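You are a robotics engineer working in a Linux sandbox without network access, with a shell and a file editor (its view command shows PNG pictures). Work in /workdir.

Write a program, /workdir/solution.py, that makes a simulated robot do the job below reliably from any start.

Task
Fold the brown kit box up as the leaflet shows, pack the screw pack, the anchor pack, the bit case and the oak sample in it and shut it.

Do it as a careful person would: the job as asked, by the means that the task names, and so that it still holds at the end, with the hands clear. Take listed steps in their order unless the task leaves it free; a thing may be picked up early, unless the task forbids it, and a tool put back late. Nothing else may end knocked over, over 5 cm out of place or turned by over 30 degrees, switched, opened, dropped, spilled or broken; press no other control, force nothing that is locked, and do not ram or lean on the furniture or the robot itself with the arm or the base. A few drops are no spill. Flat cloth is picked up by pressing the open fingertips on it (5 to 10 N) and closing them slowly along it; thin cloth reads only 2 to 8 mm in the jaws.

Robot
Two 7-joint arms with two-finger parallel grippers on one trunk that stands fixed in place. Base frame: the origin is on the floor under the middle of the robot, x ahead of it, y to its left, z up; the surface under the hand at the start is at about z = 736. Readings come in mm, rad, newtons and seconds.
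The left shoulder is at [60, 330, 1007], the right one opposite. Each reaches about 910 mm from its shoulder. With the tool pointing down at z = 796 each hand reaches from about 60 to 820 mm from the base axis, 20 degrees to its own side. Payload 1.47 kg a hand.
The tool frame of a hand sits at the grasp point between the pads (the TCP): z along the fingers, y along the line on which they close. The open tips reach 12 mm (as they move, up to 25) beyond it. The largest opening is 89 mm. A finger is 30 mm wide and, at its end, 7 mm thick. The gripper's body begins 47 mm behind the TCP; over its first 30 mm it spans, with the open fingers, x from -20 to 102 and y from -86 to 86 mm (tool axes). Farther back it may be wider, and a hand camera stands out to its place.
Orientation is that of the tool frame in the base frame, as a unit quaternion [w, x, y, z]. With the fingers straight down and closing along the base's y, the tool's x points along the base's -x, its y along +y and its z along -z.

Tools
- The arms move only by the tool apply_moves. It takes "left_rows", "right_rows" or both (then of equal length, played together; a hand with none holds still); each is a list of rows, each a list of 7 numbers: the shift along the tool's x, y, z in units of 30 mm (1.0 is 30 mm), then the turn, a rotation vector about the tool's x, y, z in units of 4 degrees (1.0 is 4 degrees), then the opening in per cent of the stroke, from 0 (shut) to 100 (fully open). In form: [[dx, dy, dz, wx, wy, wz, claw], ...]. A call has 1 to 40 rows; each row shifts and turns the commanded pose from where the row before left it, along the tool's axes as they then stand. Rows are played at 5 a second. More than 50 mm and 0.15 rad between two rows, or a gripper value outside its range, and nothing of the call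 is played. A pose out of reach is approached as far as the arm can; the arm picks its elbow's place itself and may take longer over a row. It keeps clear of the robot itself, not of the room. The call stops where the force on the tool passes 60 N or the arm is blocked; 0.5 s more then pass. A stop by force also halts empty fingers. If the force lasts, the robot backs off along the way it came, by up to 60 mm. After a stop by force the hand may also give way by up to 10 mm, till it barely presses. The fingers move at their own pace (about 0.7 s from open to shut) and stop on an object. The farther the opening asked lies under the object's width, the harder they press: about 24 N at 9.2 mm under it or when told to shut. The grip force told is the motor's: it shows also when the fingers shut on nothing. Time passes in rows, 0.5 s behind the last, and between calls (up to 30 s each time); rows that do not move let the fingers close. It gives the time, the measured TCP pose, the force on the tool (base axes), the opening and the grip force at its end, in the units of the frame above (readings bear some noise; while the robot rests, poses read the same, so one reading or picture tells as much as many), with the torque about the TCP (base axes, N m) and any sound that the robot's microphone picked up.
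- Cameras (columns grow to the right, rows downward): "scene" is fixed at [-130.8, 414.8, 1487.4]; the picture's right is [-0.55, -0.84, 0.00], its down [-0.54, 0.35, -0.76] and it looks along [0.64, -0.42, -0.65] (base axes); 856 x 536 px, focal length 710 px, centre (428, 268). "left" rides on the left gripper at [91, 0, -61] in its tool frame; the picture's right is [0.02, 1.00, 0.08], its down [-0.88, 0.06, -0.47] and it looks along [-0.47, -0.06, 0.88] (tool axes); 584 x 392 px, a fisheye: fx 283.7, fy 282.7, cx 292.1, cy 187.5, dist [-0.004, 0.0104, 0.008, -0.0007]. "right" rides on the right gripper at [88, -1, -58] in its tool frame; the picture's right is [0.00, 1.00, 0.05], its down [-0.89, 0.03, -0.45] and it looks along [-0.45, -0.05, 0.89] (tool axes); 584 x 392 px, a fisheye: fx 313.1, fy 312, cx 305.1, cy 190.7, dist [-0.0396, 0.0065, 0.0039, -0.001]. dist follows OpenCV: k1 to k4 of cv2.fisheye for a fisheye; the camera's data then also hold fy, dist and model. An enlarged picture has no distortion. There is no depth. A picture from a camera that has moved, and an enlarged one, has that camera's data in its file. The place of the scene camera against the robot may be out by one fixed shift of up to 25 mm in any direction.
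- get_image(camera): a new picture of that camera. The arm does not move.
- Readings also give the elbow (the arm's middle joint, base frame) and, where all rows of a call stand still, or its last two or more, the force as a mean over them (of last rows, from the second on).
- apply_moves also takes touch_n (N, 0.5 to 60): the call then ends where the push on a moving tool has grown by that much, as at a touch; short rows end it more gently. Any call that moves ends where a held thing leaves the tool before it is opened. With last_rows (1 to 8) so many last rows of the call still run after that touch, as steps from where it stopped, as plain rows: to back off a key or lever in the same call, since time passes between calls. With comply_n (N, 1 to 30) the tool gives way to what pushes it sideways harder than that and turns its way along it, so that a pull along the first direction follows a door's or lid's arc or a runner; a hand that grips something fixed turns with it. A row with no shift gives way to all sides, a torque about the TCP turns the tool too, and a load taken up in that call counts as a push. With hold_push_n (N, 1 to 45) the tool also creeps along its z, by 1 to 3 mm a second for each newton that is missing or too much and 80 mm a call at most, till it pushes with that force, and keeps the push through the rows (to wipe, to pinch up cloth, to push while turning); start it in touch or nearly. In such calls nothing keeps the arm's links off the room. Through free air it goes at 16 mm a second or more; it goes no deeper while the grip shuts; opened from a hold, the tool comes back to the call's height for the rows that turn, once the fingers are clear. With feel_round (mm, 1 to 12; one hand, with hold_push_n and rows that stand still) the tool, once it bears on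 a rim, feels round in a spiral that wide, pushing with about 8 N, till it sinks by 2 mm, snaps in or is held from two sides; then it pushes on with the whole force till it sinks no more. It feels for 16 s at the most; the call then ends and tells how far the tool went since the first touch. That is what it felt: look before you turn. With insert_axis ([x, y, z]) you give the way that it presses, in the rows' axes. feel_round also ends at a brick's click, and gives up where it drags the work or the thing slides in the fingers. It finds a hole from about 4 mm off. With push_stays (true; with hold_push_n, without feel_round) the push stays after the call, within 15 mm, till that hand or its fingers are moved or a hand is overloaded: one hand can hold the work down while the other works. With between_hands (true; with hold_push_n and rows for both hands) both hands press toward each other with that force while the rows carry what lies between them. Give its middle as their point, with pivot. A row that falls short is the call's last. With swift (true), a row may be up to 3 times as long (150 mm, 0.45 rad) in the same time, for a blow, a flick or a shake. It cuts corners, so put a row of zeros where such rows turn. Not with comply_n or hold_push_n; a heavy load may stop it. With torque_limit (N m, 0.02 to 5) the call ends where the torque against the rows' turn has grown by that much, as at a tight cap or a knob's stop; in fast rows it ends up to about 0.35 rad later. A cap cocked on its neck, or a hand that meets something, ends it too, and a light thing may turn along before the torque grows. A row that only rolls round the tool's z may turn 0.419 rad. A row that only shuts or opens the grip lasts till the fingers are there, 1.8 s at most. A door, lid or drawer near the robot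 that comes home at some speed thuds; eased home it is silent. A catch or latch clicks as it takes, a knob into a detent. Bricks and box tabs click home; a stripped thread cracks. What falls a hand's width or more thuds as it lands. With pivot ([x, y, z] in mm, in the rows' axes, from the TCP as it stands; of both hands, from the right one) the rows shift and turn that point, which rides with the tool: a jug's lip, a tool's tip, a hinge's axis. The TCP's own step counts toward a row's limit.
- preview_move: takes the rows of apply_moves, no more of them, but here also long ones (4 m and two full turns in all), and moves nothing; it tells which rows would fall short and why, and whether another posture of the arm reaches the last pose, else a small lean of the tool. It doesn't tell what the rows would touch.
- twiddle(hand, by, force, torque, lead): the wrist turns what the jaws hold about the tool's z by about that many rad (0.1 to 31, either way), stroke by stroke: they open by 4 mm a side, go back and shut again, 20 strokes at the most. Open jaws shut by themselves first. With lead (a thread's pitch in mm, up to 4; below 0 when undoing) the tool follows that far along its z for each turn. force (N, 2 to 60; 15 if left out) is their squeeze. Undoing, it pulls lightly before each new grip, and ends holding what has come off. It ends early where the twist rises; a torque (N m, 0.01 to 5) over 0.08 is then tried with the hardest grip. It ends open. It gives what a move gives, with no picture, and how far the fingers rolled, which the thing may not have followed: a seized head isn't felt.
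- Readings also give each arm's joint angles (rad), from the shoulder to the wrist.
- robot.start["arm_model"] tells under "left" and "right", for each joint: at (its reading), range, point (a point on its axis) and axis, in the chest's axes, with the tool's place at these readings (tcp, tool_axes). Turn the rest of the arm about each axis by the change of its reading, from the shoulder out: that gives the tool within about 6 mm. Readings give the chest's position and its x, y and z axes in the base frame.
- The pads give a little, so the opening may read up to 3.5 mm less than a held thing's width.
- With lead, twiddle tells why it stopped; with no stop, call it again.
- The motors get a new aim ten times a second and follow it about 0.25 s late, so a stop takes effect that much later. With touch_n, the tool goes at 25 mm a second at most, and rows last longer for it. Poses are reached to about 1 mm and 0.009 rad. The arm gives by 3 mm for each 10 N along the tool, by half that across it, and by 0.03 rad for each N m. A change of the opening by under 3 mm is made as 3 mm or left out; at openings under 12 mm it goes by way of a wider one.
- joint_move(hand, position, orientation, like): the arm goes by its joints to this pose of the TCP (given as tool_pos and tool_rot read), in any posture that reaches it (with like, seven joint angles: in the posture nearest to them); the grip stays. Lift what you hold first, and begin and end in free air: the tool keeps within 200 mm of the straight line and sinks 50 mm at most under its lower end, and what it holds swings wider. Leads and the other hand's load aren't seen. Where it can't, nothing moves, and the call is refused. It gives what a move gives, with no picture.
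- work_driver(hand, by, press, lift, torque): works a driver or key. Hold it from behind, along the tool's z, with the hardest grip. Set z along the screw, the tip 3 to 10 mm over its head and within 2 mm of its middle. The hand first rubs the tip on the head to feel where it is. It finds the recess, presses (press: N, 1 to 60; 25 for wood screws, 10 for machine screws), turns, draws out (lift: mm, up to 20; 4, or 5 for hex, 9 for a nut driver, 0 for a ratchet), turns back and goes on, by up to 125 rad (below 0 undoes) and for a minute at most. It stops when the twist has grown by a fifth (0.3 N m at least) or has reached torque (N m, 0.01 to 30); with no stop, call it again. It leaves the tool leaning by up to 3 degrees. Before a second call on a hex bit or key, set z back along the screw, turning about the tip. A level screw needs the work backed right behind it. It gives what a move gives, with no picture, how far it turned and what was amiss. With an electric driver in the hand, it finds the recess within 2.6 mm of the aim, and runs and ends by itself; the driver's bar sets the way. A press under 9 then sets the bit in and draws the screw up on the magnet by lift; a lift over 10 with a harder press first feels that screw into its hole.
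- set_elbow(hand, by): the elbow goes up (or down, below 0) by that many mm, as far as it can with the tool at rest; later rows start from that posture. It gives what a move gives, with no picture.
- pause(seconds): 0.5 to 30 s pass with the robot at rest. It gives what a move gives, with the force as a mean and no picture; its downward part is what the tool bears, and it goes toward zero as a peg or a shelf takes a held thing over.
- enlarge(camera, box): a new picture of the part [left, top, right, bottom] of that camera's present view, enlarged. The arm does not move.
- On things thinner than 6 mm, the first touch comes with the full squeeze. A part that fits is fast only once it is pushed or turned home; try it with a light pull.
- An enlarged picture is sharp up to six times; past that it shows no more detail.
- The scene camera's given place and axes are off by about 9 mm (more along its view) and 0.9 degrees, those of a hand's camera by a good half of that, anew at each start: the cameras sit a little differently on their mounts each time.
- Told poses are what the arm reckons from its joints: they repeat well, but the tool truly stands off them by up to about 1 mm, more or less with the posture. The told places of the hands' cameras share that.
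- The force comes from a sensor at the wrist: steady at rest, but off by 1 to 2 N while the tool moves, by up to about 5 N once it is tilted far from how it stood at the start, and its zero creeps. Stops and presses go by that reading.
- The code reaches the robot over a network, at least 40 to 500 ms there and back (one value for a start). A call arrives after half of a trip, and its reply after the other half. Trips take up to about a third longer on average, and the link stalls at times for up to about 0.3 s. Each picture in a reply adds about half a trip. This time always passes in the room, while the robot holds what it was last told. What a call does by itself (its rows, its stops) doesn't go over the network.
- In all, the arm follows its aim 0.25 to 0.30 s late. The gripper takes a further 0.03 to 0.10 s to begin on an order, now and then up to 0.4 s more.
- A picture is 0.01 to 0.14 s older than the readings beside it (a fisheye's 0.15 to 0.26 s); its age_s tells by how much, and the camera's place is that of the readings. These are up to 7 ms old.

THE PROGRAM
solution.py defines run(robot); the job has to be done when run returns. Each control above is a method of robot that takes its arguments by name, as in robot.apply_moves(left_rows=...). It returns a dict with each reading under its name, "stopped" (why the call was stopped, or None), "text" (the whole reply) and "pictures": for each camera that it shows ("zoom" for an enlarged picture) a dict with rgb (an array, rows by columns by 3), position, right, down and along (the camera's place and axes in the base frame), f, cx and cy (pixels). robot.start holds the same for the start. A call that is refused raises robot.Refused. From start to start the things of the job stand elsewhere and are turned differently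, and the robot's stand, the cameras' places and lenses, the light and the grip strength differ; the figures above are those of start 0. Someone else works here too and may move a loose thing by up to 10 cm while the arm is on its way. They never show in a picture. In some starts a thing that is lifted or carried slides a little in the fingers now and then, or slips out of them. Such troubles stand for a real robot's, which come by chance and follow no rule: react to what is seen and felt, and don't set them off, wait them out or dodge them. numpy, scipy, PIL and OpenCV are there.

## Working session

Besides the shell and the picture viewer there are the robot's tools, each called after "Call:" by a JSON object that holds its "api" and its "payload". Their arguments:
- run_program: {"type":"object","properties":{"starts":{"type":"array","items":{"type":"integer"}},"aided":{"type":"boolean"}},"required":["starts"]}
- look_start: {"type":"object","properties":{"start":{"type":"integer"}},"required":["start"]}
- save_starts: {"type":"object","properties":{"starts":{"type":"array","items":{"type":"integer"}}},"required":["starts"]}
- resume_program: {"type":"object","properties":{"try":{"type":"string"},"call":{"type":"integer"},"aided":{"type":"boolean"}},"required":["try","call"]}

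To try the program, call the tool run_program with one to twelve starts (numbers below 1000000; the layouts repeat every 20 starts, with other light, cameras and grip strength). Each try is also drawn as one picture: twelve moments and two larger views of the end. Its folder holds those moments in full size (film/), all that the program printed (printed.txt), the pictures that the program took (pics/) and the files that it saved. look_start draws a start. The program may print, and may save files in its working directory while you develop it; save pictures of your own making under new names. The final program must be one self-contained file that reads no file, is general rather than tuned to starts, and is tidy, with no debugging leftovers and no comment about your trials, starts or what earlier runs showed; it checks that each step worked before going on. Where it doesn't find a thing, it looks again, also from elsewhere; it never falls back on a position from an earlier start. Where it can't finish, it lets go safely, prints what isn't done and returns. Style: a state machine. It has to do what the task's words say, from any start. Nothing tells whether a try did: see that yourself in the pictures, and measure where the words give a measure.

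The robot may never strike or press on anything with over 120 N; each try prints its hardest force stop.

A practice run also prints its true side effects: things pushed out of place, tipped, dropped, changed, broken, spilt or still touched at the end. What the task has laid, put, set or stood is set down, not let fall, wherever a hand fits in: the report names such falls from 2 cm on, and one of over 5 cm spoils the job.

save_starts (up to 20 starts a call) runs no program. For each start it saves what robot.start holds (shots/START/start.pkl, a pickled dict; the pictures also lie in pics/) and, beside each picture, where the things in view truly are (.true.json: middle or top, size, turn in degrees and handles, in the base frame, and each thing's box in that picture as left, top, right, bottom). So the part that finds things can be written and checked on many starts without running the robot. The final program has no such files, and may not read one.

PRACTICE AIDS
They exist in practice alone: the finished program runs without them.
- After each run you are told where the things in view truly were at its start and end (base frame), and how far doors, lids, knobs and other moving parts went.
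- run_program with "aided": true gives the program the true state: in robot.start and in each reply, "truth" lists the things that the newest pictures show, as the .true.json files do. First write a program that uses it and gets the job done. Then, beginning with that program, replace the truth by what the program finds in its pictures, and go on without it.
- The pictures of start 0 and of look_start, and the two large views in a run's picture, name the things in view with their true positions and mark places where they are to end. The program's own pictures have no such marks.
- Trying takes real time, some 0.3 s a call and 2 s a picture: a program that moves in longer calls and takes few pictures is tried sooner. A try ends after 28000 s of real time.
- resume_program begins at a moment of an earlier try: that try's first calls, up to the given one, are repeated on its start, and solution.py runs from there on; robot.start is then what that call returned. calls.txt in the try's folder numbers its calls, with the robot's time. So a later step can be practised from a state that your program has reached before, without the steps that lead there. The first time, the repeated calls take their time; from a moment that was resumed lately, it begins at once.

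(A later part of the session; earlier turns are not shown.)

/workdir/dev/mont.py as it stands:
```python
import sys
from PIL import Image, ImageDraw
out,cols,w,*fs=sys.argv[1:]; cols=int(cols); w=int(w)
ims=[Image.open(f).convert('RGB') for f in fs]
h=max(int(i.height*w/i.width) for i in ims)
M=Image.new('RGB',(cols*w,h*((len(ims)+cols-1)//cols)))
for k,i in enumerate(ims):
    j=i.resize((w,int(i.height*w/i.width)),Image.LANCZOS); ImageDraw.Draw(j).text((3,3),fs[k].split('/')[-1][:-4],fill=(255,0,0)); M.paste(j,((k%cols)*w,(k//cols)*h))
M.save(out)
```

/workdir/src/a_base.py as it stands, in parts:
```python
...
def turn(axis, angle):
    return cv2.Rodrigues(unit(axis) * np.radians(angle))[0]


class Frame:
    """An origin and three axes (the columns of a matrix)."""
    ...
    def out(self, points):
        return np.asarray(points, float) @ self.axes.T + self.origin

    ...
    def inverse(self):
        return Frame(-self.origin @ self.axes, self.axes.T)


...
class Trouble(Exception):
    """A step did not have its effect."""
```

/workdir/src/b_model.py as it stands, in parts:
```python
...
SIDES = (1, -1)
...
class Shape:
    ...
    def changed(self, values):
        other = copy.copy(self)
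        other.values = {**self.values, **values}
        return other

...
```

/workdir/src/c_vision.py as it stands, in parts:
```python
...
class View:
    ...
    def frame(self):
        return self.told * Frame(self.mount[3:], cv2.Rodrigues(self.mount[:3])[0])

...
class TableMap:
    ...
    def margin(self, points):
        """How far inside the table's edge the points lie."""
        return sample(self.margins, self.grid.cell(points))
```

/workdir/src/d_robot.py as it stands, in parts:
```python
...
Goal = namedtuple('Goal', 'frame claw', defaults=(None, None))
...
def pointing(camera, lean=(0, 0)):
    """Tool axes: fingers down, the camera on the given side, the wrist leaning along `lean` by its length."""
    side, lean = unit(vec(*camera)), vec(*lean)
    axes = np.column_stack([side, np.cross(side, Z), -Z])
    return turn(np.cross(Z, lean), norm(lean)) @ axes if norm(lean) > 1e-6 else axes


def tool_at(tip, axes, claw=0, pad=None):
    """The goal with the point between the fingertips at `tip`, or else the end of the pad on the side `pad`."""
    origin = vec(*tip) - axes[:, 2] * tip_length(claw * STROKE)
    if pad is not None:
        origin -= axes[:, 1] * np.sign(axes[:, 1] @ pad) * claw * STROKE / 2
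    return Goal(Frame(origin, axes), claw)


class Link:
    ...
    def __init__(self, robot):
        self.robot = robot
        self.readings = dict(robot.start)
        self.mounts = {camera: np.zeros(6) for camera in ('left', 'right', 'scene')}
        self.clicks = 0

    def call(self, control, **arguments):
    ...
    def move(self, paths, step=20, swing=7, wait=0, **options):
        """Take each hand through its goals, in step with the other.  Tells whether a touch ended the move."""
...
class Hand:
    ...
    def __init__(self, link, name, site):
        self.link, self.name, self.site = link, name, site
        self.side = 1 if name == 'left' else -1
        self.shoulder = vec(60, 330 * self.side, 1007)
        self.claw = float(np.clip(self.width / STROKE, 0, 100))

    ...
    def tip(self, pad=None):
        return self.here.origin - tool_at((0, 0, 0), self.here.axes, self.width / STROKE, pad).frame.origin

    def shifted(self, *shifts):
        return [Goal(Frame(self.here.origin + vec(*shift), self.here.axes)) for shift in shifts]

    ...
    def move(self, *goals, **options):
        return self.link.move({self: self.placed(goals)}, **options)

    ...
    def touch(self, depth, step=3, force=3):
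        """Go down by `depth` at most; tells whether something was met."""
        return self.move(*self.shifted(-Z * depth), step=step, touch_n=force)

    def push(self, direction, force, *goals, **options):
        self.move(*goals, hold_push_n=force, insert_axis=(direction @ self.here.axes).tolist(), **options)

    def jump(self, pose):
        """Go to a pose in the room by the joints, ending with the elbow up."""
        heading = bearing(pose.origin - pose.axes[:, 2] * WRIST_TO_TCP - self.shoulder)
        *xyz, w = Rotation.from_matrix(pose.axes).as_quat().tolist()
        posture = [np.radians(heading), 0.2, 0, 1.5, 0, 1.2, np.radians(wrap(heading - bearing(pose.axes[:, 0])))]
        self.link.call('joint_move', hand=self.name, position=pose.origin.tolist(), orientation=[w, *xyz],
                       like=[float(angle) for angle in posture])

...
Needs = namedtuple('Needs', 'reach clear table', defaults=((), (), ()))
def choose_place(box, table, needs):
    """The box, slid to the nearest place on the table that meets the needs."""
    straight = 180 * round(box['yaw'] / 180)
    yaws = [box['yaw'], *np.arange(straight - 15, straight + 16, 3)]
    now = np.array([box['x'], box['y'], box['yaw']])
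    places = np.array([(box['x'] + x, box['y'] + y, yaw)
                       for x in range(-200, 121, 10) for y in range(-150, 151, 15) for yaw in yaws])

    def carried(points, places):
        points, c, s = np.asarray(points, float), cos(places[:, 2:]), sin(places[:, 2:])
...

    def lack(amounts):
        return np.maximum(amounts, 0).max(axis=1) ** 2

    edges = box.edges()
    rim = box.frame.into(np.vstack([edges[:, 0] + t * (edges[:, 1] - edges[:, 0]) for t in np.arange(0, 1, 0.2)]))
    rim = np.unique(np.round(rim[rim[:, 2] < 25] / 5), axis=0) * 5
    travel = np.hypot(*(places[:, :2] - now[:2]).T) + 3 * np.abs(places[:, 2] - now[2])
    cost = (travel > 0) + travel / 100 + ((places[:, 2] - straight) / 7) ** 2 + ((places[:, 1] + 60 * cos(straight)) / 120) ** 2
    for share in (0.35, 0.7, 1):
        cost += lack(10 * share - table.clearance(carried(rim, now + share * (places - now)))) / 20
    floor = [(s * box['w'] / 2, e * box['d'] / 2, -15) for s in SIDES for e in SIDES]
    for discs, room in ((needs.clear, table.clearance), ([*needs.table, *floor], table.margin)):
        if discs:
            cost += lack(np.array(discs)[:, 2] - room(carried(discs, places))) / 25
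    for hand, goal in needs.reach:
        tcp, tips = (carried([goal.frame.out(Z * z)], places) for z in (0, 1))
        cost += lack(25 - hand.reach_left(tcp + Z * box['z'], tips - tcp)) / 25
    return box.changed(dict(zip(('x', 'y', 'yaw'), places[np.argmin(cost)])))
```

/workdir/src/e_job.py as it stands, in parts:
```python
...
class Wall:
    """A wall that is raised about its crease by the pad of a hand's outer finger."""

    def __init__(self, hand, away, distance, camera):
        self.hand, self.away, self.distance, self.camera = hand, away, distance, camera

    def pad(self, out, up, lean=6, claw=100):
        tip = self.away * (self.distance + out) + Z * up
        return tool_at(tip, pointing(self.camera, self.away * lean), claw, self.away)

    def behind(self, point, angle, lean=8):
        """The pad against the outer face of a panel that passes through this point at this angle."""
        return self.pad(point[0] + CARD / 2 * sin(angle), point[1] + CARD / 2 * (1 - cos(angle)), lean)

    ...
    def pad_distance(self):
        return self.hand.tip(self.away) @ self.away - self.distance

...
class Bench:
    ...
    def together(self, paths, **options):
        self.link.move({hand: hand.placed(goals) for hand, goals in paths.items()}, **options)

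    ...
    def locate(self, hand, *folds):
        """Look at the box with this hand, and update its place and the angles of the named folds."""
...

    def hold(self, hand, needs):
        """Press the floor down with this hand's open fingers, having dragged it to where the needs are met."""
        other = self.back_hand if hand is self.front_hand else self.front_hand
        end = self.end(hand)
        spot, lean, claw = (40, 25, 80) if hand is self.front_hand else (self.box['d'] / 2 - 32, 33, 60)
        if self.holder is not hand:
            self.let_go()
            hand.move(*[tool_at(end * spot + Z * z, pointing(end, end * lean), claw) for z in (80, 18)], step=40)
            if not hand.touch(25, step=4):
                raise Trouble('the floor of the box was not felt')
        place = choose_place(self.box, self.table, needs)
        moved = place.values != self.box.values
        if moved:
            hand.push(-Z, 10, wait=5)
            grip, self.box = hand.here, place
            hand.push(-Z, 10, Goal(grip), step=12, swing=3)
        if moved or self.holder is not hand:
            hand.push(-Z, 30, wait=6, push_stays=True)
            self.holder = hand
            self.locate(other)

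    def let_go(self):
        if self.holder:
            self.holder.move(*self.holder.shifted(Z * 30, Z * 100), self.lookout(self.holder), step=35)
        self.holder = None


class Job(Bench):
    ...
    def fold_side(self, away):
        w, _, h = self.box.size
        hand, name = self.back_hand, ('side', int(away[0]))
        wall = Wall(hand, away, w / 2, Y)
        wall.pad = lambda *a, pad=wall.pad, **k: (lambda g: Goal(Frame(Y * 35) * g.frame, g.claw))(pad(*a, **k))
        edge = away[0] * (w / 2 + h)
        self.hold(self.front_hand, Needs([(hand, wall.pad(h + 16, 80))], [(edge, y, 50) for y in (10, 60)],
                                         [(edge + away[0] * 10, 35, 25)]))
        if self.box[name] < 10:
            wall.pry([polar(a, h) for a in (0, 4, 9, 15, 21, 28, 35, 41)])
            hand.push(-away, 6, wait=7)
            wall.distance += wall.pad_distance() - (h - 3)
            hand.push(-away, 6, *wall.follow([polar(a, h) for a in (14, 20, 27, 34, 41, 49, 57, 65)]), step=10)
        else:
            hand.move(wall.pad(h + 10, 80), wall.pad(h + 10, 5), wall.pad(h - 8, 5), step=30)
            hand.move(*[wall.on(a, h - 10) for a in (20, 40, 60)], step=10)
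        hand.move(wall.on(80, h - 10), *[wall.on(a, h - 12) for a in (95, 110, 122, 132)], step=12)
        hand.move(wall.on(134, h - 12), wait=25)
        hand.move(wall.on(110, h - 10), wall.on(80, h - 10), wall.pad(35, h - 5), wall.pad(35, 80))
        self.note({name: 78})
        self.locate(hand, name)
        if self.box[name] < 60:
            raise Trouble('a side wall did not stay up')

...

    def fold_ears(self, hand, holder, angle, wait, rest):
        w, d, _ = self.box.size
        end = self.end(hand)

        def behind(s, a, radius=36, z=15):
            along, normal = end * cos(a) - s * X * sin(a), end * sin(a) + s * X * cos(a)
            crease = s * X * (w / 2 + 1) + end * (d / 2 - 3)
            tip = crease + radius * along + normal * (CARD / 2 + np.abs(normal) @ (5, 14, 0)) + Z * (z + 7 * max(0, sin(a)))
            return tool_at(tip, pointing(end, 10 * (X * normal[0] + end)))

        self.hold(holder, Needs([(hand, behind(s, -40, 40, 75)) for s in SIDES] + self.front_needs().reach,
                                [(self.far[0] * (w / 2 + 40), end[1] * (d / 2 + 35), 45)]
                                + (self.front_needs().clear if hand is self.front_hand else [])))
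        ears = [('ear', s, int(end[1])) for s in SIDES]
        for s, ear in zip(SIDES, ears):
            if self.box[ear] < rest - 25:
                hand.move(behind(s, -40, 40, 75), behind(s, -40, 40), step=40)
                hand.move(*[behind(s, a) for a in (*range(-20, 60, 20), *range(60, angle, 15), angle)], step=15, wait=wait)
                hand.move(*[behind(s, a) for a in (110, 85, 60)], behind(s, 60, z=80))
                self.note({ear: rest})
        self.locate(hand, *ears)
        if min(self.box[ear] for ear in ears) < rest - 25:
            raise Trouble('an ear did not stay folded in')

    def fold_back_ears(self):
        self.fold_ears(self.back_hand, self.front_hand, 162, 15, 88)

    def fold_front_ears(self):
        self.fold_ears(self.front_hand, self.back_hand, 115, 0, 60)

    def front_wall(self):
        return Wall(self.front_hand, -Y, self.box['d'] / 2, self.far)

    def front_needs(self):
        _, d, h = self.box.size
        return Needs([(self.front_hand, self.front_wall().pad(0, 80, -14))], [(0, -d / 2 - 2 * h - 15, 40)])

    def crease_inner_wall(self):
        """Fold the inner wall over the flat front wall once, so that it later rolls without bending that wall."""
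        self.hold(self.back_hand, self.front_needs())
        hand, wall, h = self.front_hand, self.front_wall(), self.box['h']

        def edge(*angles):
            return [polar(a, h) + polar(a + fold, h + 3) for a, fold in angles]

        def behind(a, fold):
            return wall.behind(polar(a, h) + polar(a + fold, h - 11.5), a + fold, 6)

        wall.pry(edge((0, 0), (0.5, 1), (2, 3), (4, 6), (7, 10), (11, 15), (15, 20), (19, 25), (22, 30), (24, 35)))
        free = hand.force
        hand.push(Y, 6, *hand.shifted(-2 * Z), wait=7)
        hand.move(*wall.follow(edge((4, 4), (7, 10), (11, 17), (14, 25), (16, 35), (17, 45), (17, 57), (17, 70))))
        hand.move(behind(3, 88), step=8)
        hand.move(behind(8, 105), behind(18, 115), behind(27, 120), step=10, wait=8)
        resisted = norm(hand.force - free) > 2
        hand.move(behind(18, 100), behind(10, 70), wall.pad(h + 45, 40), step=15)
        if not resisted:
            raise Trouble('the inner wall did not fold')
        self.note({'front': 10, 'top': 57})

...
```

Call:
{"api": "run_program", "payload": {"starts": [100,104,117], "aided": true}}

```text
start 100: the program ran to its end; ended at 80 s after 42 calls; force stops 0; side effects: kit box is still touched; kit box front is still touched; picture: runs/044_start100/film.png
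truly, at the start (base frame, mm): brown kit box middle [477.0, 32.0, 738.0], turned 141.0 degrees; screw pack middle [778.0, -273.0, 745.0], turned 60.0 degrees; brown kit box inside top [476.0, 31.0, 739.0], turned 141.0 degrees; anchor pack middle [453.0, 421.0, 746.0], turned -161.0 degrees; bit case middle [550.0, 312.0, 746.0], turned 163.0 degrees; oak sample middle [588.0, -276.0, 745.0], turned -9.0 degrees; brown kit box left lid wing middle [439.0, -208.0, 738.0], turned to 0.0 degrees (shut 90.0, open 0.0); brown kit box left back ear middle [513.0, -134.0, 738.0], turned to 0.0 degrees (shut 90.0, open 0.0); brown kit box back wall middle [410.0, -50.0, 738.0], turned to -0.0 degrees (shut 90.0, open 0.0); brown kit box lid middle [346.0, -127.0, 738.0], turned to -0.0 degrees (shut 90.0, open 0.0); brown kit box left side middle [580.0, -53.0, 738.0], turned to 0.0 degrees (shut 90.0, open 0.0); brown kit box lid flap middle [285.0, -202.0, 738.0], turned to 0.0 degrees (shut 90.0, open 0.0); brown kit box right lid wing middle [249.0, -52.0, 738.0], turned to 0.0 degrees (shut 90.0, open 0.0); brown kit box right front ear middle [442.0, 198.0, 738.0], turned to -0.0 degrees (shut 90.0, open 0.0); brown kit box right back ear middle [308.0, 35.0, 738.0], turned to 0.0 degrees (shut 90.0, open 0.0); brown kit box right side middle [374.0, 116.0, 738.0], turned to 0.0 degrees (shut 90.0, open 0.0)
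truly, at the end (base frame, mm): brown kit box middle [473.0, 42.0, 738.0], turned 142.0 degrees; screw pack middle [778.0, -273.0, 745.0], turned 60.0 degrees; brown kit box inside top [472.0, 41.0, 739.0], turned 142.0 degrees; anchor pack middle [453.0, 421.0, 746.0], turned -161.0 degrees; bit case middle [550.0, 312.0, 746.0], turned 163.0 degrees; oak sample middle [588.0, -276.0, 745.0], turned -9.0 degrees; brown kit box front wall middle [538.0, 125.0, 738.0], turned to -0.0 degrees (shut 90.0, open 0.0); brown kit box wall top middle [557.0, 149.0, 738.0], turned to 0.0 degrees (shut 90.0, open 0.0); brown kit box right front ear middle [434.0, 208.0, 738.0], turned to 0.0 degrees (shut 90.0, open 0.0); brown kit box inner wall middle [575.0, 172.0, 738.0], turned to 0.0 degrees (shut 90.0, open 0.0); brown kit box right side middle [368.0, 124.0, 738.0], turned to 0.0 degrees (shut 90.0, open 0.0); brown kit box right back ear middle [304.0, 42.0, 738.0], turned to 0.0 degrees (shut 90.0, open 0.0); brown kit box back wall middle [408.0, -41.0, 738.0], turned to 0.0 degrees (shut 90.0, open 0.0); brown kit box left front ear middle [627.0, 56.0, 764.0], turned to -1.4 degrees (shut 90.0, open 0.0); brown kit box left side middle [561.0, -27.0, 764.0], turned to 77.9 degrees (shut 90.0, open 0.0); brown kit box left back ear middle [497.0, -110.0, 764.0], turned to -1.4 degrees (shut 90.0, open 0.0)
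truly, parts that move: brown kit box left lid wing turns from 90 (shut) to 0 (open) degrees: 0 at the start, 0 to 0 on the way, 0 at the end; brown kit box left back ear turns from 90 (shut) to 0 (open) degrees: 0 at the start, -1.4 to 0 on the way, -1.4 at the end; brown kit box back wall turns from 90 (shut) to 0 (open) degrees: -0 at the start, -0 to -0 on the way, 0 at the end; brown kit box lid turns from 90 (shut) to 0 (open) degrees: -0 at the start, -0 to -0 on the way, -0 at the end; brown kit box left side turns from 90 (shut) to 0 (open) degrees: 0 at the start, 0 to 134.9 on the way, 77.9 at the end; brown kit box lid flap turns from 90 (shut) to 0 (open) degrees: 0 at the start, 0 to 0 on the way, 0 at the end; brown kit box right lid wing turns from 90 (shut) to 0 (open) degrees: 0 at the start, 0 to 0 on the way, 0 at the end; brown kit box right front ear turns from 90 (shut) to 0 (open) degrees: -0 at the start, -0 to -0 on the way, 0 at the end

start 104: the program ran to its end; ended at 45 s after 25 calls; force stops 0; side effects: kit box is still touched; picture: runs/044_start104/film.png
truly, at the start (base frame, mm): brown kit box middle [631.0, -71.0, 748.0], turned 3.0 degrees; screw pack middle [603.0, -355.0, 756.0], turned -3.0 degrees; brown kit box inside top [631.0, -70.0, 749.0], turned 3.0 degrees; anchor pack middle [503.0, -345.0, 756.0], turned 78.0 degrees; bit case middle [512.0, 363.0, 755.0], turned 66.0 degrees; oak sample middle [887.0, 219.0, 755.0], turned 4.0 degrees; brown kit box left front ear middle [512.0, -177.0, 748.0], turned to -0.0 degrees (shut 90.0, open 0.0); brown kit box left side middle [508.0, -77.0, 748.0], turned to 0.0 degrees (shut 90.0, open 0.0); brown kit box left lid wing middle [509.0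, 120.0, 748.0], turned to 0.0 degrees (shut 90.0, open 0.0); brown kit box front wall middle [636.0, -170.0, 748.0], turned to -0.0 degrees (shut 90.0, open 0.0); brown kit box left back ear middle [503.0, 22.0, 748.0], turned to 0.0 degrees (shut 90.0, open 0.0); brown kit box wall top middle [637.0, -198.0, 748.0], turned to -0.0 degrees (shut 90.0, open 0.0); brown kit box inner wall middle [638.0, -226.0, 748.0], turned to -0.0 degrees (shut 90.0, open 0.0); brown kit box lid middle [622.0, 122.0, 748.0], turned to 0.0 degrees (shut 90.0, open 0.0); brown kit box lid flap middle [618.0, 211.0, 748.0], turned to 0.0 degrees (shut 90.0, open 0.0); brown kit box back wall middle [627.0, 28.0, 748.0], turned to -0.0 degrees (shut 90.0, open 0.0)
truly, at the end (base frame, mm): brown kit box middle [554.0, -60.0, 748.0], turned -7.0 degrees; screw pack middle [603.0, -355.0, 756.0], turned -3.0 degrees; brown kit box inside top [555.0, -58.0, 749.0], turned -7.0 degrees; anchor pack middle [503.0, -345.0, 756.0], turned 78.0 degrees; bit case middle [512.0, 363.0, 755.0], turned 66.0 degrees; oak sample middle [887.0, 219.0, 755.0], turned 4.0 degrees; brown kit box front wall middle [543.0, -158.0, 748.0], turned to 0.0 degrees (shut 90.0, open 0.0); brown kit box wall top middle [540.0, -186.0, 748.0], turned to 0.0 degrees (shut 90.0, open 0.0); brown kit box left side middle [432.0, -45.0, 748.0], turned to 0.0 degrees (shut 90.0, open 0.0); brown kit box left front ear middle [420.0, -145.0, 748.0], turned to 0.0 degrees (shut 90.0, open 0.0); brown kit box right side middle [677.0, -74.0, 748.0], turned to 0.0 degrees (shut 90.0, open 0.0); brown kit box inner wall middle [537.0, -213.0, 748.0], turned to 0.0 degrees (shut 90.0, open 0.0); brown kit box right back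 ear middle [688.0, 24.0, 748.0], turned to 0.0 degrees (shut 90.0, open 0.0); brown kit box back wall middle [566.0, 39.0, 748.0], turned to 0.0 degrees (shut 90.0, open 0.0); brown kit box right front ear middle [665.0, -173.0, 748.0], turned to 0.0 degrees (shut 90.0, open 0.0); brown kit box left back ear middle [443.0, 53.0, 748.0], turned to 0.1 degrees (shut 90.0, open 0.0)
truly, parts that move: brown kit box left front ear turns from 90 (shut) to 0 (open) degrees: -0 at the start, -0 to -0 on the way, 0 at the end; brown kit box left side turns from 90 (shut) to 0 (open) degrees: 0 at the start, 0 to 0 on the way, 0 at the end; brown kit box left lid wing turns from 90 (shut) to 0 (open) degrees: 0 at the start, 0 to 0 on the way, 0 at the end; brown kit box front wall turns from 90 (shut) to 0 (open) degrees: -0 at the start, -0 to -0 on the way, 0 at the end; brown kit box left back ear turns from 90 (shut) to 0 (open) degrees: 0 at the start, 0 to 0.1 on the way, 0.1 at the end; brown kit box wall top turns from 90 (shut) to 0 (open) degrees: -0 at the start, -0 to -0 on the way, 0 at the end; brown kit box inner wall turns from 90 (shut) to 0 (open) degrees: -0 at the start, -0 to -0 on the way, 0 at the end; brown kit box lid turns from 90 (shut) to 0 (open) degrees: 0 at the start, 0 to 0 on the way, -0 at the end

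start 117: the program ran to its end; ended at 76 s after 42 calls; force stops 0; side effects: kit box is still touched; picture: runs/044_start117/film.png
truly, at the start (base frame, mm): brown kit box middle [430.0, 271.0, 734.0], turned -171.0 degrees; screw pack middle [633.0, -189.0, 741.0], turned 149.0 degrees; brown kit box inside top [430.0, 270.0, 735.0], turned -171.0 degrees; anchor pack middle [365.0, 520.0, 742.0], turned -167.0 degrees; bit case middle [411.0, -159.0, 740.0], turned 18.0 degrees; oak sample middle [646.0, 513.0, 741.0], turned -22.0 degrees; brown kit box lid flap middle [471.0, -1.0, 734.0], turned to 0.0 degrees (shut 90.0, open 0.0); brown kit box lid middle [458.0, 85.0, 734.0], turned to 0.0 degrees (shut 90.0, open 0.0); brown kit box left lid wing middle [579.0, 100.0, 734.0], turned to 0.0 degrees (shut 90.0, open 0.0); brown kit box right lid wing middle [339.0, 64.0, 734.0], turned to 0.0 degrees (shut 90.0, open 0.0); brown kit box back wall middle [445.0, 176.0, 734.0], turned to -0.0 degrees (shut 90.0, open 0.0); brown kit box left back ear middle [574.0, 196.0, 734.0], turned to 0.0 degrees (shut 90.0, open 0.0); brown kit box inner wall middle [408.0, 417.0, 734.0], turned to 0.0 degrees (shut 90.0, open 0.0); brown kit box wall top middle [412.0, 393.0, 734.0], turned to -0.0 degrees (shut 90.0, open 0.0); brown kit box front wall middle [416.0, 367.0, 734.0], turned to -0.0 degrees (shut 90.0, open 0.0); brown kit box right back ear middle [315.0, 157.0, 734.0], turned to 0.0 degrees (shut 90.0, open 0.0)
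truly, at the end (base frame, mm): brown kit box middle [457.0, 177.0, 734.0], turned 179.0 degrees; screw pack middle [633.0, -189.0, 741.0], turned 149.0 degrees; brown kit box inside top [457.0, 175.0, 735.0], turned 179.0 degrees; anchor pack middle [365.0, 520.0, 742.0], turned -167.0 degrees; bit case middle [411.0, -159.0, 740.0], turned 18.0 degrees; oak sample middle [646.0, 513.0, 741.0], turned -22.0 degrees; brown kit box front wall middle [458.0, 274.0, 734.0], turned to 0.0 degrees (shut 90.0, open 0.0); brown kit box wall top middle [459.0, 300.0, 734.0], turned to -0.0 degrees (shut 90.0, open 0.0); brown kit box inner wall middle [459.0, 325.0, 734.0], turned to -0.0 degrees (shut 90.0, open 0.0); brown kit box left side middle [571.0, 175.0, 756.0], turned to 76.3 degrees (shut 90.0, open 0.0); brown kit box left front ear middle [573.0, 277.0, 755.0], turned to 0.0 degrees (shut 90.0, open 0.0); brown kit box back wall middle [455.0, 80.0, 734.0], turned to 0.0 degrees (shut 90.0, open 0.0); brown kit box right side middle [325.0, 179.0, 734.0], turned to 0.0 degrees (shut 90.0, open 0.0); brown kit box right front ear middle [327.0, 281.0, 734.0], turned to 0.0 degrees (shut 90.0, open 0.0); brown kit box right back ear middle [324.0, 83.0, 734.0], turned to 0.0 degrees (shut 90.0, open 0.0); brown kit box left back ear middle [570.0, 79.0, 755.0], turned to 0.0 degrees (shut 90.0, open 0.0)
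truly, parts that move: brown kit box lid flap turns from 90 (shut) to 0 (open) degrees: 0 at the start, 0 to 0 on the way, 0 at the end; brown kit box lid turns from 90 (shut) to 0 (open) degrees: 0 at the start, 0 to 0 on the way, -0 at the end; brown kit box left lid wing turns from 90 (shut) to 0 (open) degrees: 0 at the start, 0 to 0 on the way, 0 at the end; brown kit box right lid wing turns from 90 (shut) to 0 (open) degrees: 0 at the start, 0 to 0 on the way, 0 at the end; brown kit box back wall turns from 90 (shut) to 0 (open) degrees: -0 at the start, -0 to -0 on the way, 0 at the end; brown kit box left back ear turns from 90 (shut) to 0 (open) degrees: 0 at the start, 0 to 0 on the way, 0 at the end; brown kit box inner wall turns from 90 (shut) to 0 (open) degrees: 0 at the start, 0 to 0 on the way, -0 at the end; brown kit box wall top turns from 90 (shut) to 0 (open) degrees: -0 at the start, -0 to -0 on the way, -0 at the end
```

```bash
cd /workdir && dev/s . '^!!|^==|fit|Error|File |REM'
```

```text
# runs/044_start100
== survey call 0 t 0 
 fit share 0.63 sp 0.84 at [478. 31.8 140.4] z=734 w=212 d=157 h=54
 fit share 0.61 sp 0.27 at [477.7 31.9 140.5] z=736 w=212 d=158 h=54
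 fit share 0.61 sp 0.18 at [477.7 31.9 140.5] z=736 w=212 d=158 h=54
== fold_far_side call 14 t 27 E[1 0 0]1 
 fit share 0.54 sp 0.34 at [471.9 38.8 141.9] 
 fit share 0.55 sp 0.45 at [471.5 40.5 141.5] s-=80
== fold_near_side call 33 t 66 E[0 -1 0]0 ls=78
35 hold:15 F [29.8 -27.2 9.7] f[2 0 2] w72 E[37 45 0]-35 REM stopped in row 12 (left hand): the held thing left the tool
 fit share 0.59 sp 0.43 at [475.4 38.9 141.8] s-=84
40 pry:3 B [72. 36.8 98.5] f[0 0 0] w74 E[4 -1 0]0 REM right hand out of reach, approached as far as the arm can: row 5 (row 5: the arm would meet the other arm; short by 18.0 mm and 0.052 rad)
!! TROUBLE fold_near_side the right hand fell 104 mm short
== END call 42 t 80 E[4 -1 0]0 ls=78
# runs/044_start104
== survey call 0 t 0 
 fit share 0.90 sp 0.56 at [631.7 -70.8 2.7] z=745 w=197 d=149 h=50
 fit share 0.87 sp 0.19 at [631.5 -71. 2.7] z=747 w=197 d=149 h=50
 fit share 0.87 sp 0.15 at [631.6 -70.9 2.7] z=746 w=197 d=149 h=50
== fold_far_side call 14 t 28 E[-1 0 0]0 
18 hold:15 F [69.9 -49.4 9.8] f[0 0 2] w71 E[81 -10 0]-2 REM stopped in row 7 (right hand): the held thing left the tool
 fit share 0.79 sp 0.27 at [554.8 -60.3 -6.5] 
23 pry:3 B [95.4 43.3 89.9] f[0 0 0] w89 E[-1 0 0]-0 REM left hand out of reach, approached as far as the arm can: row 6 (row 6: the arm is stretched; short by 18.0 mm and 0.017 rad)
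!! TROUBLE fold_far_side the left hand fell 80 mm short
== END call 25 t 44 E[-1 0 0]-0 
# runs/044_start117
== survey call 0 t 0 
 fit share 0.85 sp 1.04 at [429.5 272.1 188.5] z=734 w=219 d=149 h=45
 fit share 0.84 sp 0.30 at [429.7 271.7 188.5] z=734 w=219 d=149 h=45
 fit share 0.84 sp 0.24 at [430.1 271.4 188.6] z=733 w=219 d=149 h=45
== fold_far_side call 14 t 25 E[0 0 -1]0 
 fit share 0.56 sp 0.37 at [420.5 192.9 184.4] 
 fit share 0.51 sp 0.42 at [420.1 192.2 183.6] s-=80
== fold_near_side call 33 t 66 E[0 0 -1]0 ls=77
35 hold:15 F [7.2 -31.3 8.9] f[1 0 2] w70 E[13 0 -1]-1 REM stopped in row 5 (left hand): the held thing left the tool
 fit share 0.83 sp 0.39 at [456.8 178. 179.1] s-=79
40 pry:3 B [46. 83.2 115.6] f[0 0 0] w53 E[0 1 -1]-0 REM right hand out of reach, approached as far as the arm can: row 3 (row 3: the arm would meet the other arm; short by 24.0 mm and 0.017 rad)
!! TROUBLE fold_near_side the right hand fell 143 mm short
== END call 42 t 76 E[0 1 -1]-0 ls=77
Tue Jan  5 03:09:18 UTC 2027
```

```bash
cd /workdir && sed -n '14,50p' runs/044_start100/log.txt | cut -c1-150; sed -n '18,30p' runs/044_start104/log.txt | cut -c1-150; ls runs/044_start117/film; python3 dev/mont.py dev/v.png 2 800 runs/044_start117/film/$(ls runs/044_start117/film | tail -1) runs/044_start100/film/$(ls runs/044_start100/film | tail -1) runs/044_start117/film/$(ls runs/044_start117/film | tail -3|head -1) runs/044_start117/film/$(ls runs/044_start117/film | tail -2|head -1)
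```

```text
 fit share 0.61 sp 0.27 at [477.7 31.9 140.5] z=736 w=212 d=158 h=54
12 survey:19 F [0.1 -39.4 13.5] f[0 0 0] w0 E[1 0 0]1 
13 survey:20 F [-0.3 -39.6 3. ] f[0 0 0] w0 E[1 0 0]1 
14 survey:23 F [0.3 -39.2 43.6] f[0 0 0] w0 E[1 0 0]1 
 fit share 0.61 sp 0.18 at [477.7 31.9 140.5] z=736 w=212 d=158 h=54
== fold_far_side call 14 t 27 E[1 0 0]1 
15 hold:7 F [-0.2 -40.3 17.1] f[0 0 0] w71 E[1 0 0]1 
16 hold:8 F [0.1 -39.7 9.5] f[0 0 0] w71 E[1 0 0]1 
17 hold:13 F [-1. -39.6 9.1] f[2 2 10] w73 E[1 0 0]1 
18 hold:15 F [-5.1 -36.6 8.9] f[-3 4 11] w73 E[-6 8 0]-35 
19 hold:17 F [-5.9 -36.2 7.5] f[3 5 31] w78 E[-6 8 0]-35 
20 locate:6 B [-0. 124.4 150.3] f[0 0 0] w0 E[-6 8 0]-35 
21 locate:7 get_image E[-6 8 0]-35 
 fit share 0.54 sp 0.34 at [471.9 38.8 141.9] 
22 pry:3 B [-122.5 34.8 12.1] f[0 0 0] w89 E[-1 -1 0]0 
23 pry:5 B [-121.6 35.7 5.2] f[0 0 0] w89 E[-1 -1 0]0 
24 pry:7 B [-114.4 35.7 5.9] f[-11 -1 0] w89 E[1 -1 0]0 
25 pry:9 B [-98.8 35.9 40.9] f[-8 1 2] w89 ls=43 E[1 -1 0]0 
26 pry:11 B [-115.8 34.2 6.8] f[0 0 0] w89 ls=18 E[1 -1 0]0 
27 fold_side:10 B [-109.4 34.4 8.7] f[-6 -1 1] w89 ls=20 E[1 -1 0]0 
28 fold_side:12 B [-82.6 35.6 41.7] f[-3 0 -2] w89 ls=65 E[1 -1 0]0 
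29 fold_side:16 B [-32.9 34.6 41.7] f[-3 1 1] w89 ls=129 E[1 -1 0]0 
30 fold_side:17 B [-29.4 34. 39.6] f[-2 1 3] w89 ls=135 E[1 -2 0]0 
31 fold_side:18 B [-93.2 36.1 82.6] f[0 0 0] w89 ls=78 E[1 -2 0]0 
32 locate:6 B [-0.2 124.5 150. ] f[0 0 0] w0 E[1 -2 0]0 
33 locate:7 get_image E[1 -2 0]0 
 fit share 0.55 sp 0.45 at [471.5 40.5 141.5] s-=80
== fold_near_side call 33 t 66 E[0 -1 0]0 ls=78
34 hold:13 F [25.3 -35.9 8.8] f[-3 1 10] w73 E[0 -1 0]0 
35 hold:15 F [29.8 -27.2 9.7] f[2 0 2] w72 E[37 45 0]-35 REM stopped in row 12 (left hand): the held thing left the tool
36 hold:15 F [26.2 -33. 9.6] f[4 2 12] w74 E[36 45 0]-35 
37 hold:17 F [25.4 -33.7 9.1] f[10 2 31] w77 E[36 45 0]-35 
38 locate:6 B [0.3 125. 149.8] f[0 0 0] w0 E[36 45 0]-35 
39 locate:7 get_image E[36 45 0]-35 
 fit share 0.59 sp 0.43 at [475.4 38.9 141.8] s-=84
40 pry:3 B [72. 36.8 98.5] f[0 0 0] w74 E[4 -1 0]0 REM right hand out of reach, approached as far as the arm can: row 5 (row 5: the arm would meet the
!! TROUBLE fold_near_side the right hand fell 104 mm short
 fit share 0.87 sp 0.15 at [631.6 -70.9 2.7] z=746 w=197 d=149 h=50
== fold_far_side call 14 t 28 E[-1 0 0]0 
15 hold:7 F [-0.8 -39.6 17.9] f[0 0 0] w71 E[-1 0 0]0 
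16 hold:8 F [-0.4 -39.8 9.5] f[0 0 1] w71 E[0 0 0]0 
17 hold:13 F [0.5 -39.7 8.9] f[-2 0 9] w72 E[0 0 0]0 
18 hold:15 F [69.9 -49.4 9.8] f[0 0 2] w71 E[81 -10 0]-2 REM stopped in row 7 (right hand): the held thing left the tool
19 hold:15 F [6.9 -40.7 8.7] f[4 -1 10] w72 E[42 -4 0]-7 
20 hold:17 F [7.9 -40.6 7.8] f[-2 -4 30] w76 E[42 -4 0]-7 
21 locate:6 B [-0. 125. 149.9] f[0 0 0] w0 E[42 -4 0]-7 
22 locate:7 get_image E[42 -4 0]-7 
 fit share 0.79 sp 0.27 at [554.8 -60.3 -6.5] 
23 pry:3 B [95.4 43.3 89.9] f[0 0 0] w89 E[-1 0 0]-0 REM left hand out of reach, approached as far as the arm can: row 6 (row 6: the arm is stretched;
!! TROUBLE fold_far_side the left hand fell 80 mm short
00_0s.png
01_8s.png
02_14s.png
03_25s.png
04_31s.png
05_37s.png
06_42s.png
07_48s.png
08_54s.png
09_68s.png
10_74s.png
11_76s.png
```

View /workdir/dev/v.png

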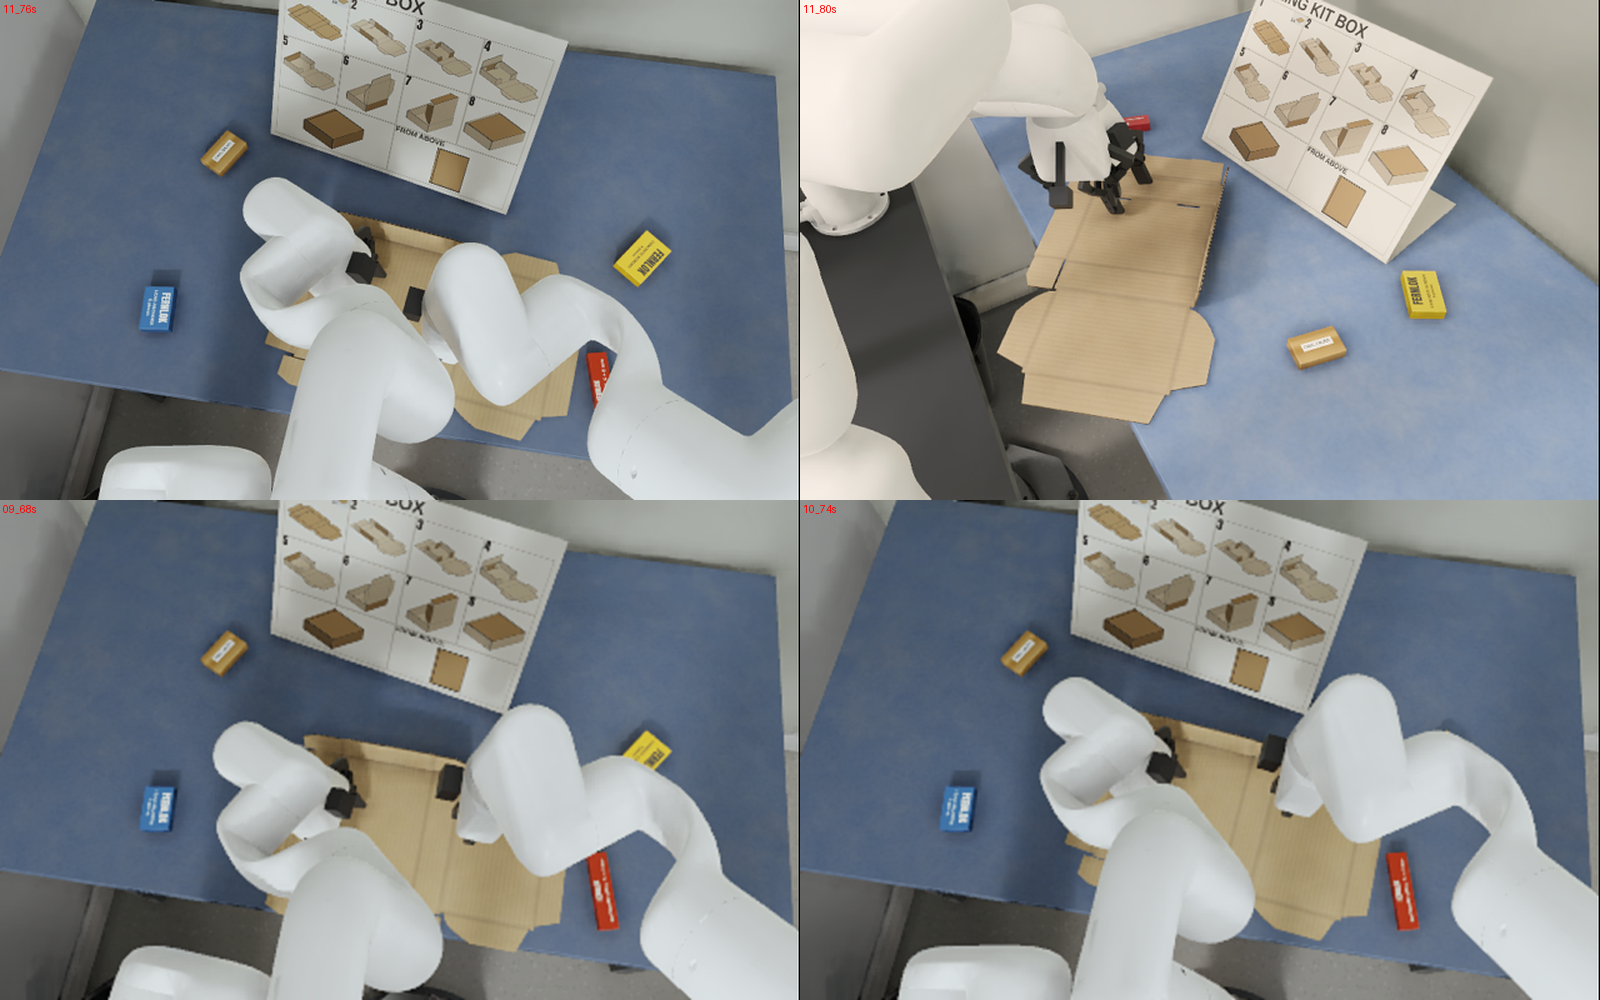

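```bash
cd /workdir && python3 - <<'E'
s=open('src/e_job.py').read()
s=s.replace('''    def __init__(self, hand, away, distance, camera):
        self.hand, self.away, self.distance, self.camera = hand, away, distance, camera''','''    def __init__(self, hand, crease, away, camera):
        self.hand, self.crease, self.away, self.camera = hand, crease, away, camera''')
s=s.replace("tip = self.away * (self.distance + out) + Z * up","tip = self.crease + self.away * out + Z * up")
s=s.replace("return self.hand.tip(self.away) @ self.away - self.distance","return (self.hand.tip(self.away) - self.crease) @ self.away")
s=s.replace("Wall(self.front_hand, -Y, self.box['d'] / 2, self.far)","Wall(self.front_hand, -Y * self.box['d'] / 2, -Y, self.far)")
i=s.index("    def hold(self"); j=s.index("    def let_go")
s=s[:i]+'''    def other(self, hand):
        return self.back_hand if hand is self.front_hand else self.front_hand

    def drag(self, needs):
        """Slide the blank under the fingertips of both hands until its place meets the needs."""
        for _ in range(3):
            place = choose_place(self.box, self.table, needs)
            if place is self.box:
                return
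            self.let_go()
            _, d, h = self.box.size
            hands, spots = (self.front_hand, self.back_hand), {}
            for hand, ys in zip(hands, ((-d / 2 - h / 2, -40), (d + h, d / 2 + h + 25, d / 2 + h / 2))):
                on_table = [y for y in ys if self.table.margin([[b.frame.out(Y * y) for b in (self.box, place)]]).min() > 30]
                spots[hand] = Y * [*on_table, ys[-1]][0]
            self.together({hand: [tool_at(spots[hand] + Z * z, pointing(self.end(hand))) for z in (90, 14)]
                           for hand in hands}, step=40)
            if not all([hand.touch(20) for hand in hands]):
                raise Trouble('the flat card was not felt')
            pressed = {hand: hand.shifted(-4 * Z)[0] for hand in hands}
            shift = self.box.frame.inverse() * place.frame
            stages = [Frame(shift.origin * t, turn(Z, t * (place['yaw'] - self.box['yaw']))) for t in np.linspace(0, 1, 7)]
            self.together({hand: [Goal(stage * pressed[hand].frame) for stage in stages] for hand in hands}, step=12)
            self.box = place
            self.together({hand: hand.shifted(Z * 15, Z * 100) for hand in hands}, step=30)
            self.locate(self.front_hand)

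    def hold(self, hand):
        """Press the floor of the box on the table with this hand's open fingers."""
        if self.holder is hand:
            return
        self.let_go()
        end = self.end(hand)
        spot, lean, claw = (40, 25, 80) if hand is self.front_hand else (self.box['d'] / 2 - 32, 33, 70)
        above, near = [tool_at(end * spot + Z * z, pointing(end, end * lean), claw) for z in (85, 20)]
        hand.move(above, step=40)
        hand.raise_elbow()
        hand.move(near, step=35)
        if not hand.touch(25, step=4):
            raise Trouble('the floor of the box was not felt')
        hand.push(-Z, 30, wait=6, push_stays=True)
        self.holder = hand
        self.locate(self.other(hand))

'''+s[j:]
s=s.replace('''        hand, name = self.back_hand, ('side', int(away[0]))
        wall = Wall(hand, away, w / 2, Y)
        wall.pad = lambda *a, pad=wall.pad, **k: (lambda g: Goal(Frame(Y * 35) * g.frame, g.claw))(pad(*a, **k))
        edge = away[0] * (w / 2 + h)
        self.hold(self.front_hand, Needs([(hand, wall.pad(h + 16, 80))], [(edge, y, 50) for y in (10, 60)],
                                         [(edge + away[0] * 10, 35, 25)]))
''','''        hand, name = self.front_hand, ('side', int(away[0]))
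        wall = Wall(hand, away * w / 2 - Y * 25, away, -Y)
        edge = away[0] * (w / 2 + h)
        self.drag(Needs([(hand, wall.pad(h + 16, 80))], [(edge, y, 50) for y in (-50, 0)], [(edge + away[0] * 10, -25, 25)]))
        self.hold(self.back_hand)
''')
s=s.replace("wall.distance += wall.pad_distance() - (h - 3)","wall.crease += away * (wall.pad_distance() - (h - 3))")
s=s.replace('''        self.hold(holder, Needs([(hand, behind(s, -40, 40, 75)) for s in SIDES] + self.front_needs().reach,
                                [(self.far[0] * (w / 2 + 40), end[1] * (d / 2 + 35), 45)]
                                + (self.front_needs().clear if hand is self.front_hand else [])))
''','''        self.drag(Needs([(hand, behind(s, -40, 40, 75)) for s in SIDES],
                        [(self.far[0] * (w / 2 + 40), e * (d / 2 + 35), 45) for e in SIDES] + [(0, -d / 2 - 2 * h - 15, 35)]))
        self.hold(self.other(hand))
''').replace('''def fold_ears(self, hand, holder, angle, wait, rest):
        w, d, _''','''def fold_ears(self, hand, angle, wait, rest):
        w, d, h''').replace("self.back_hand, self.front_hand, 162","self.back_hand, 162").replace("self.front_hand, self.back_hand, 115","self.front_hand, 115")
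i=s.index("    def front_needs"); j=s.index("    def crease_inner_wall"); s=s[:i]+s[j:]
s=s.replace("self.hold(self.back_hand, self.front_needs())","self.hold(self.back_hand)")
open('src/e_job.py','w').write(s)
s=open('src/d_robot.py').read()
s=s.replace('''    def jump(self''','''    def raise_elbow(self):
        self.link.call('set_elbow', hand=self.name, by=150)

    def jump(self''')
s=s.replace("cost = (travel > 0) + travel","cost = 3 * (travel > 0) + travel").replace('''    return box.changed(dict(zip(('x', 'y', 'yaw'), places[np.argmin(cost)])))''','''    best = np.argmin(cost)
    return box.changed(dict(zip(('x', 'y', 'yaw'), places[best]))) if travel[best] > 0 else box''').replace("on the table that meets the needs.","on the table that meets the needs; the same box if it may stay.")
open('src/d_robot.py','w').write(s)
s=open('dev/hook.py').read()
s=s.replace("    rem = [","    if control == 'set_elbow': txt = ' '.join(str(r.get(k)) for k in ('left_elbow', 'right_elbow', kw['hand'] + '_joint angles'))\n    rem = [")
open('dev/hook.py','w').write(s)
E
dev/b
```

```text
(no output)
```

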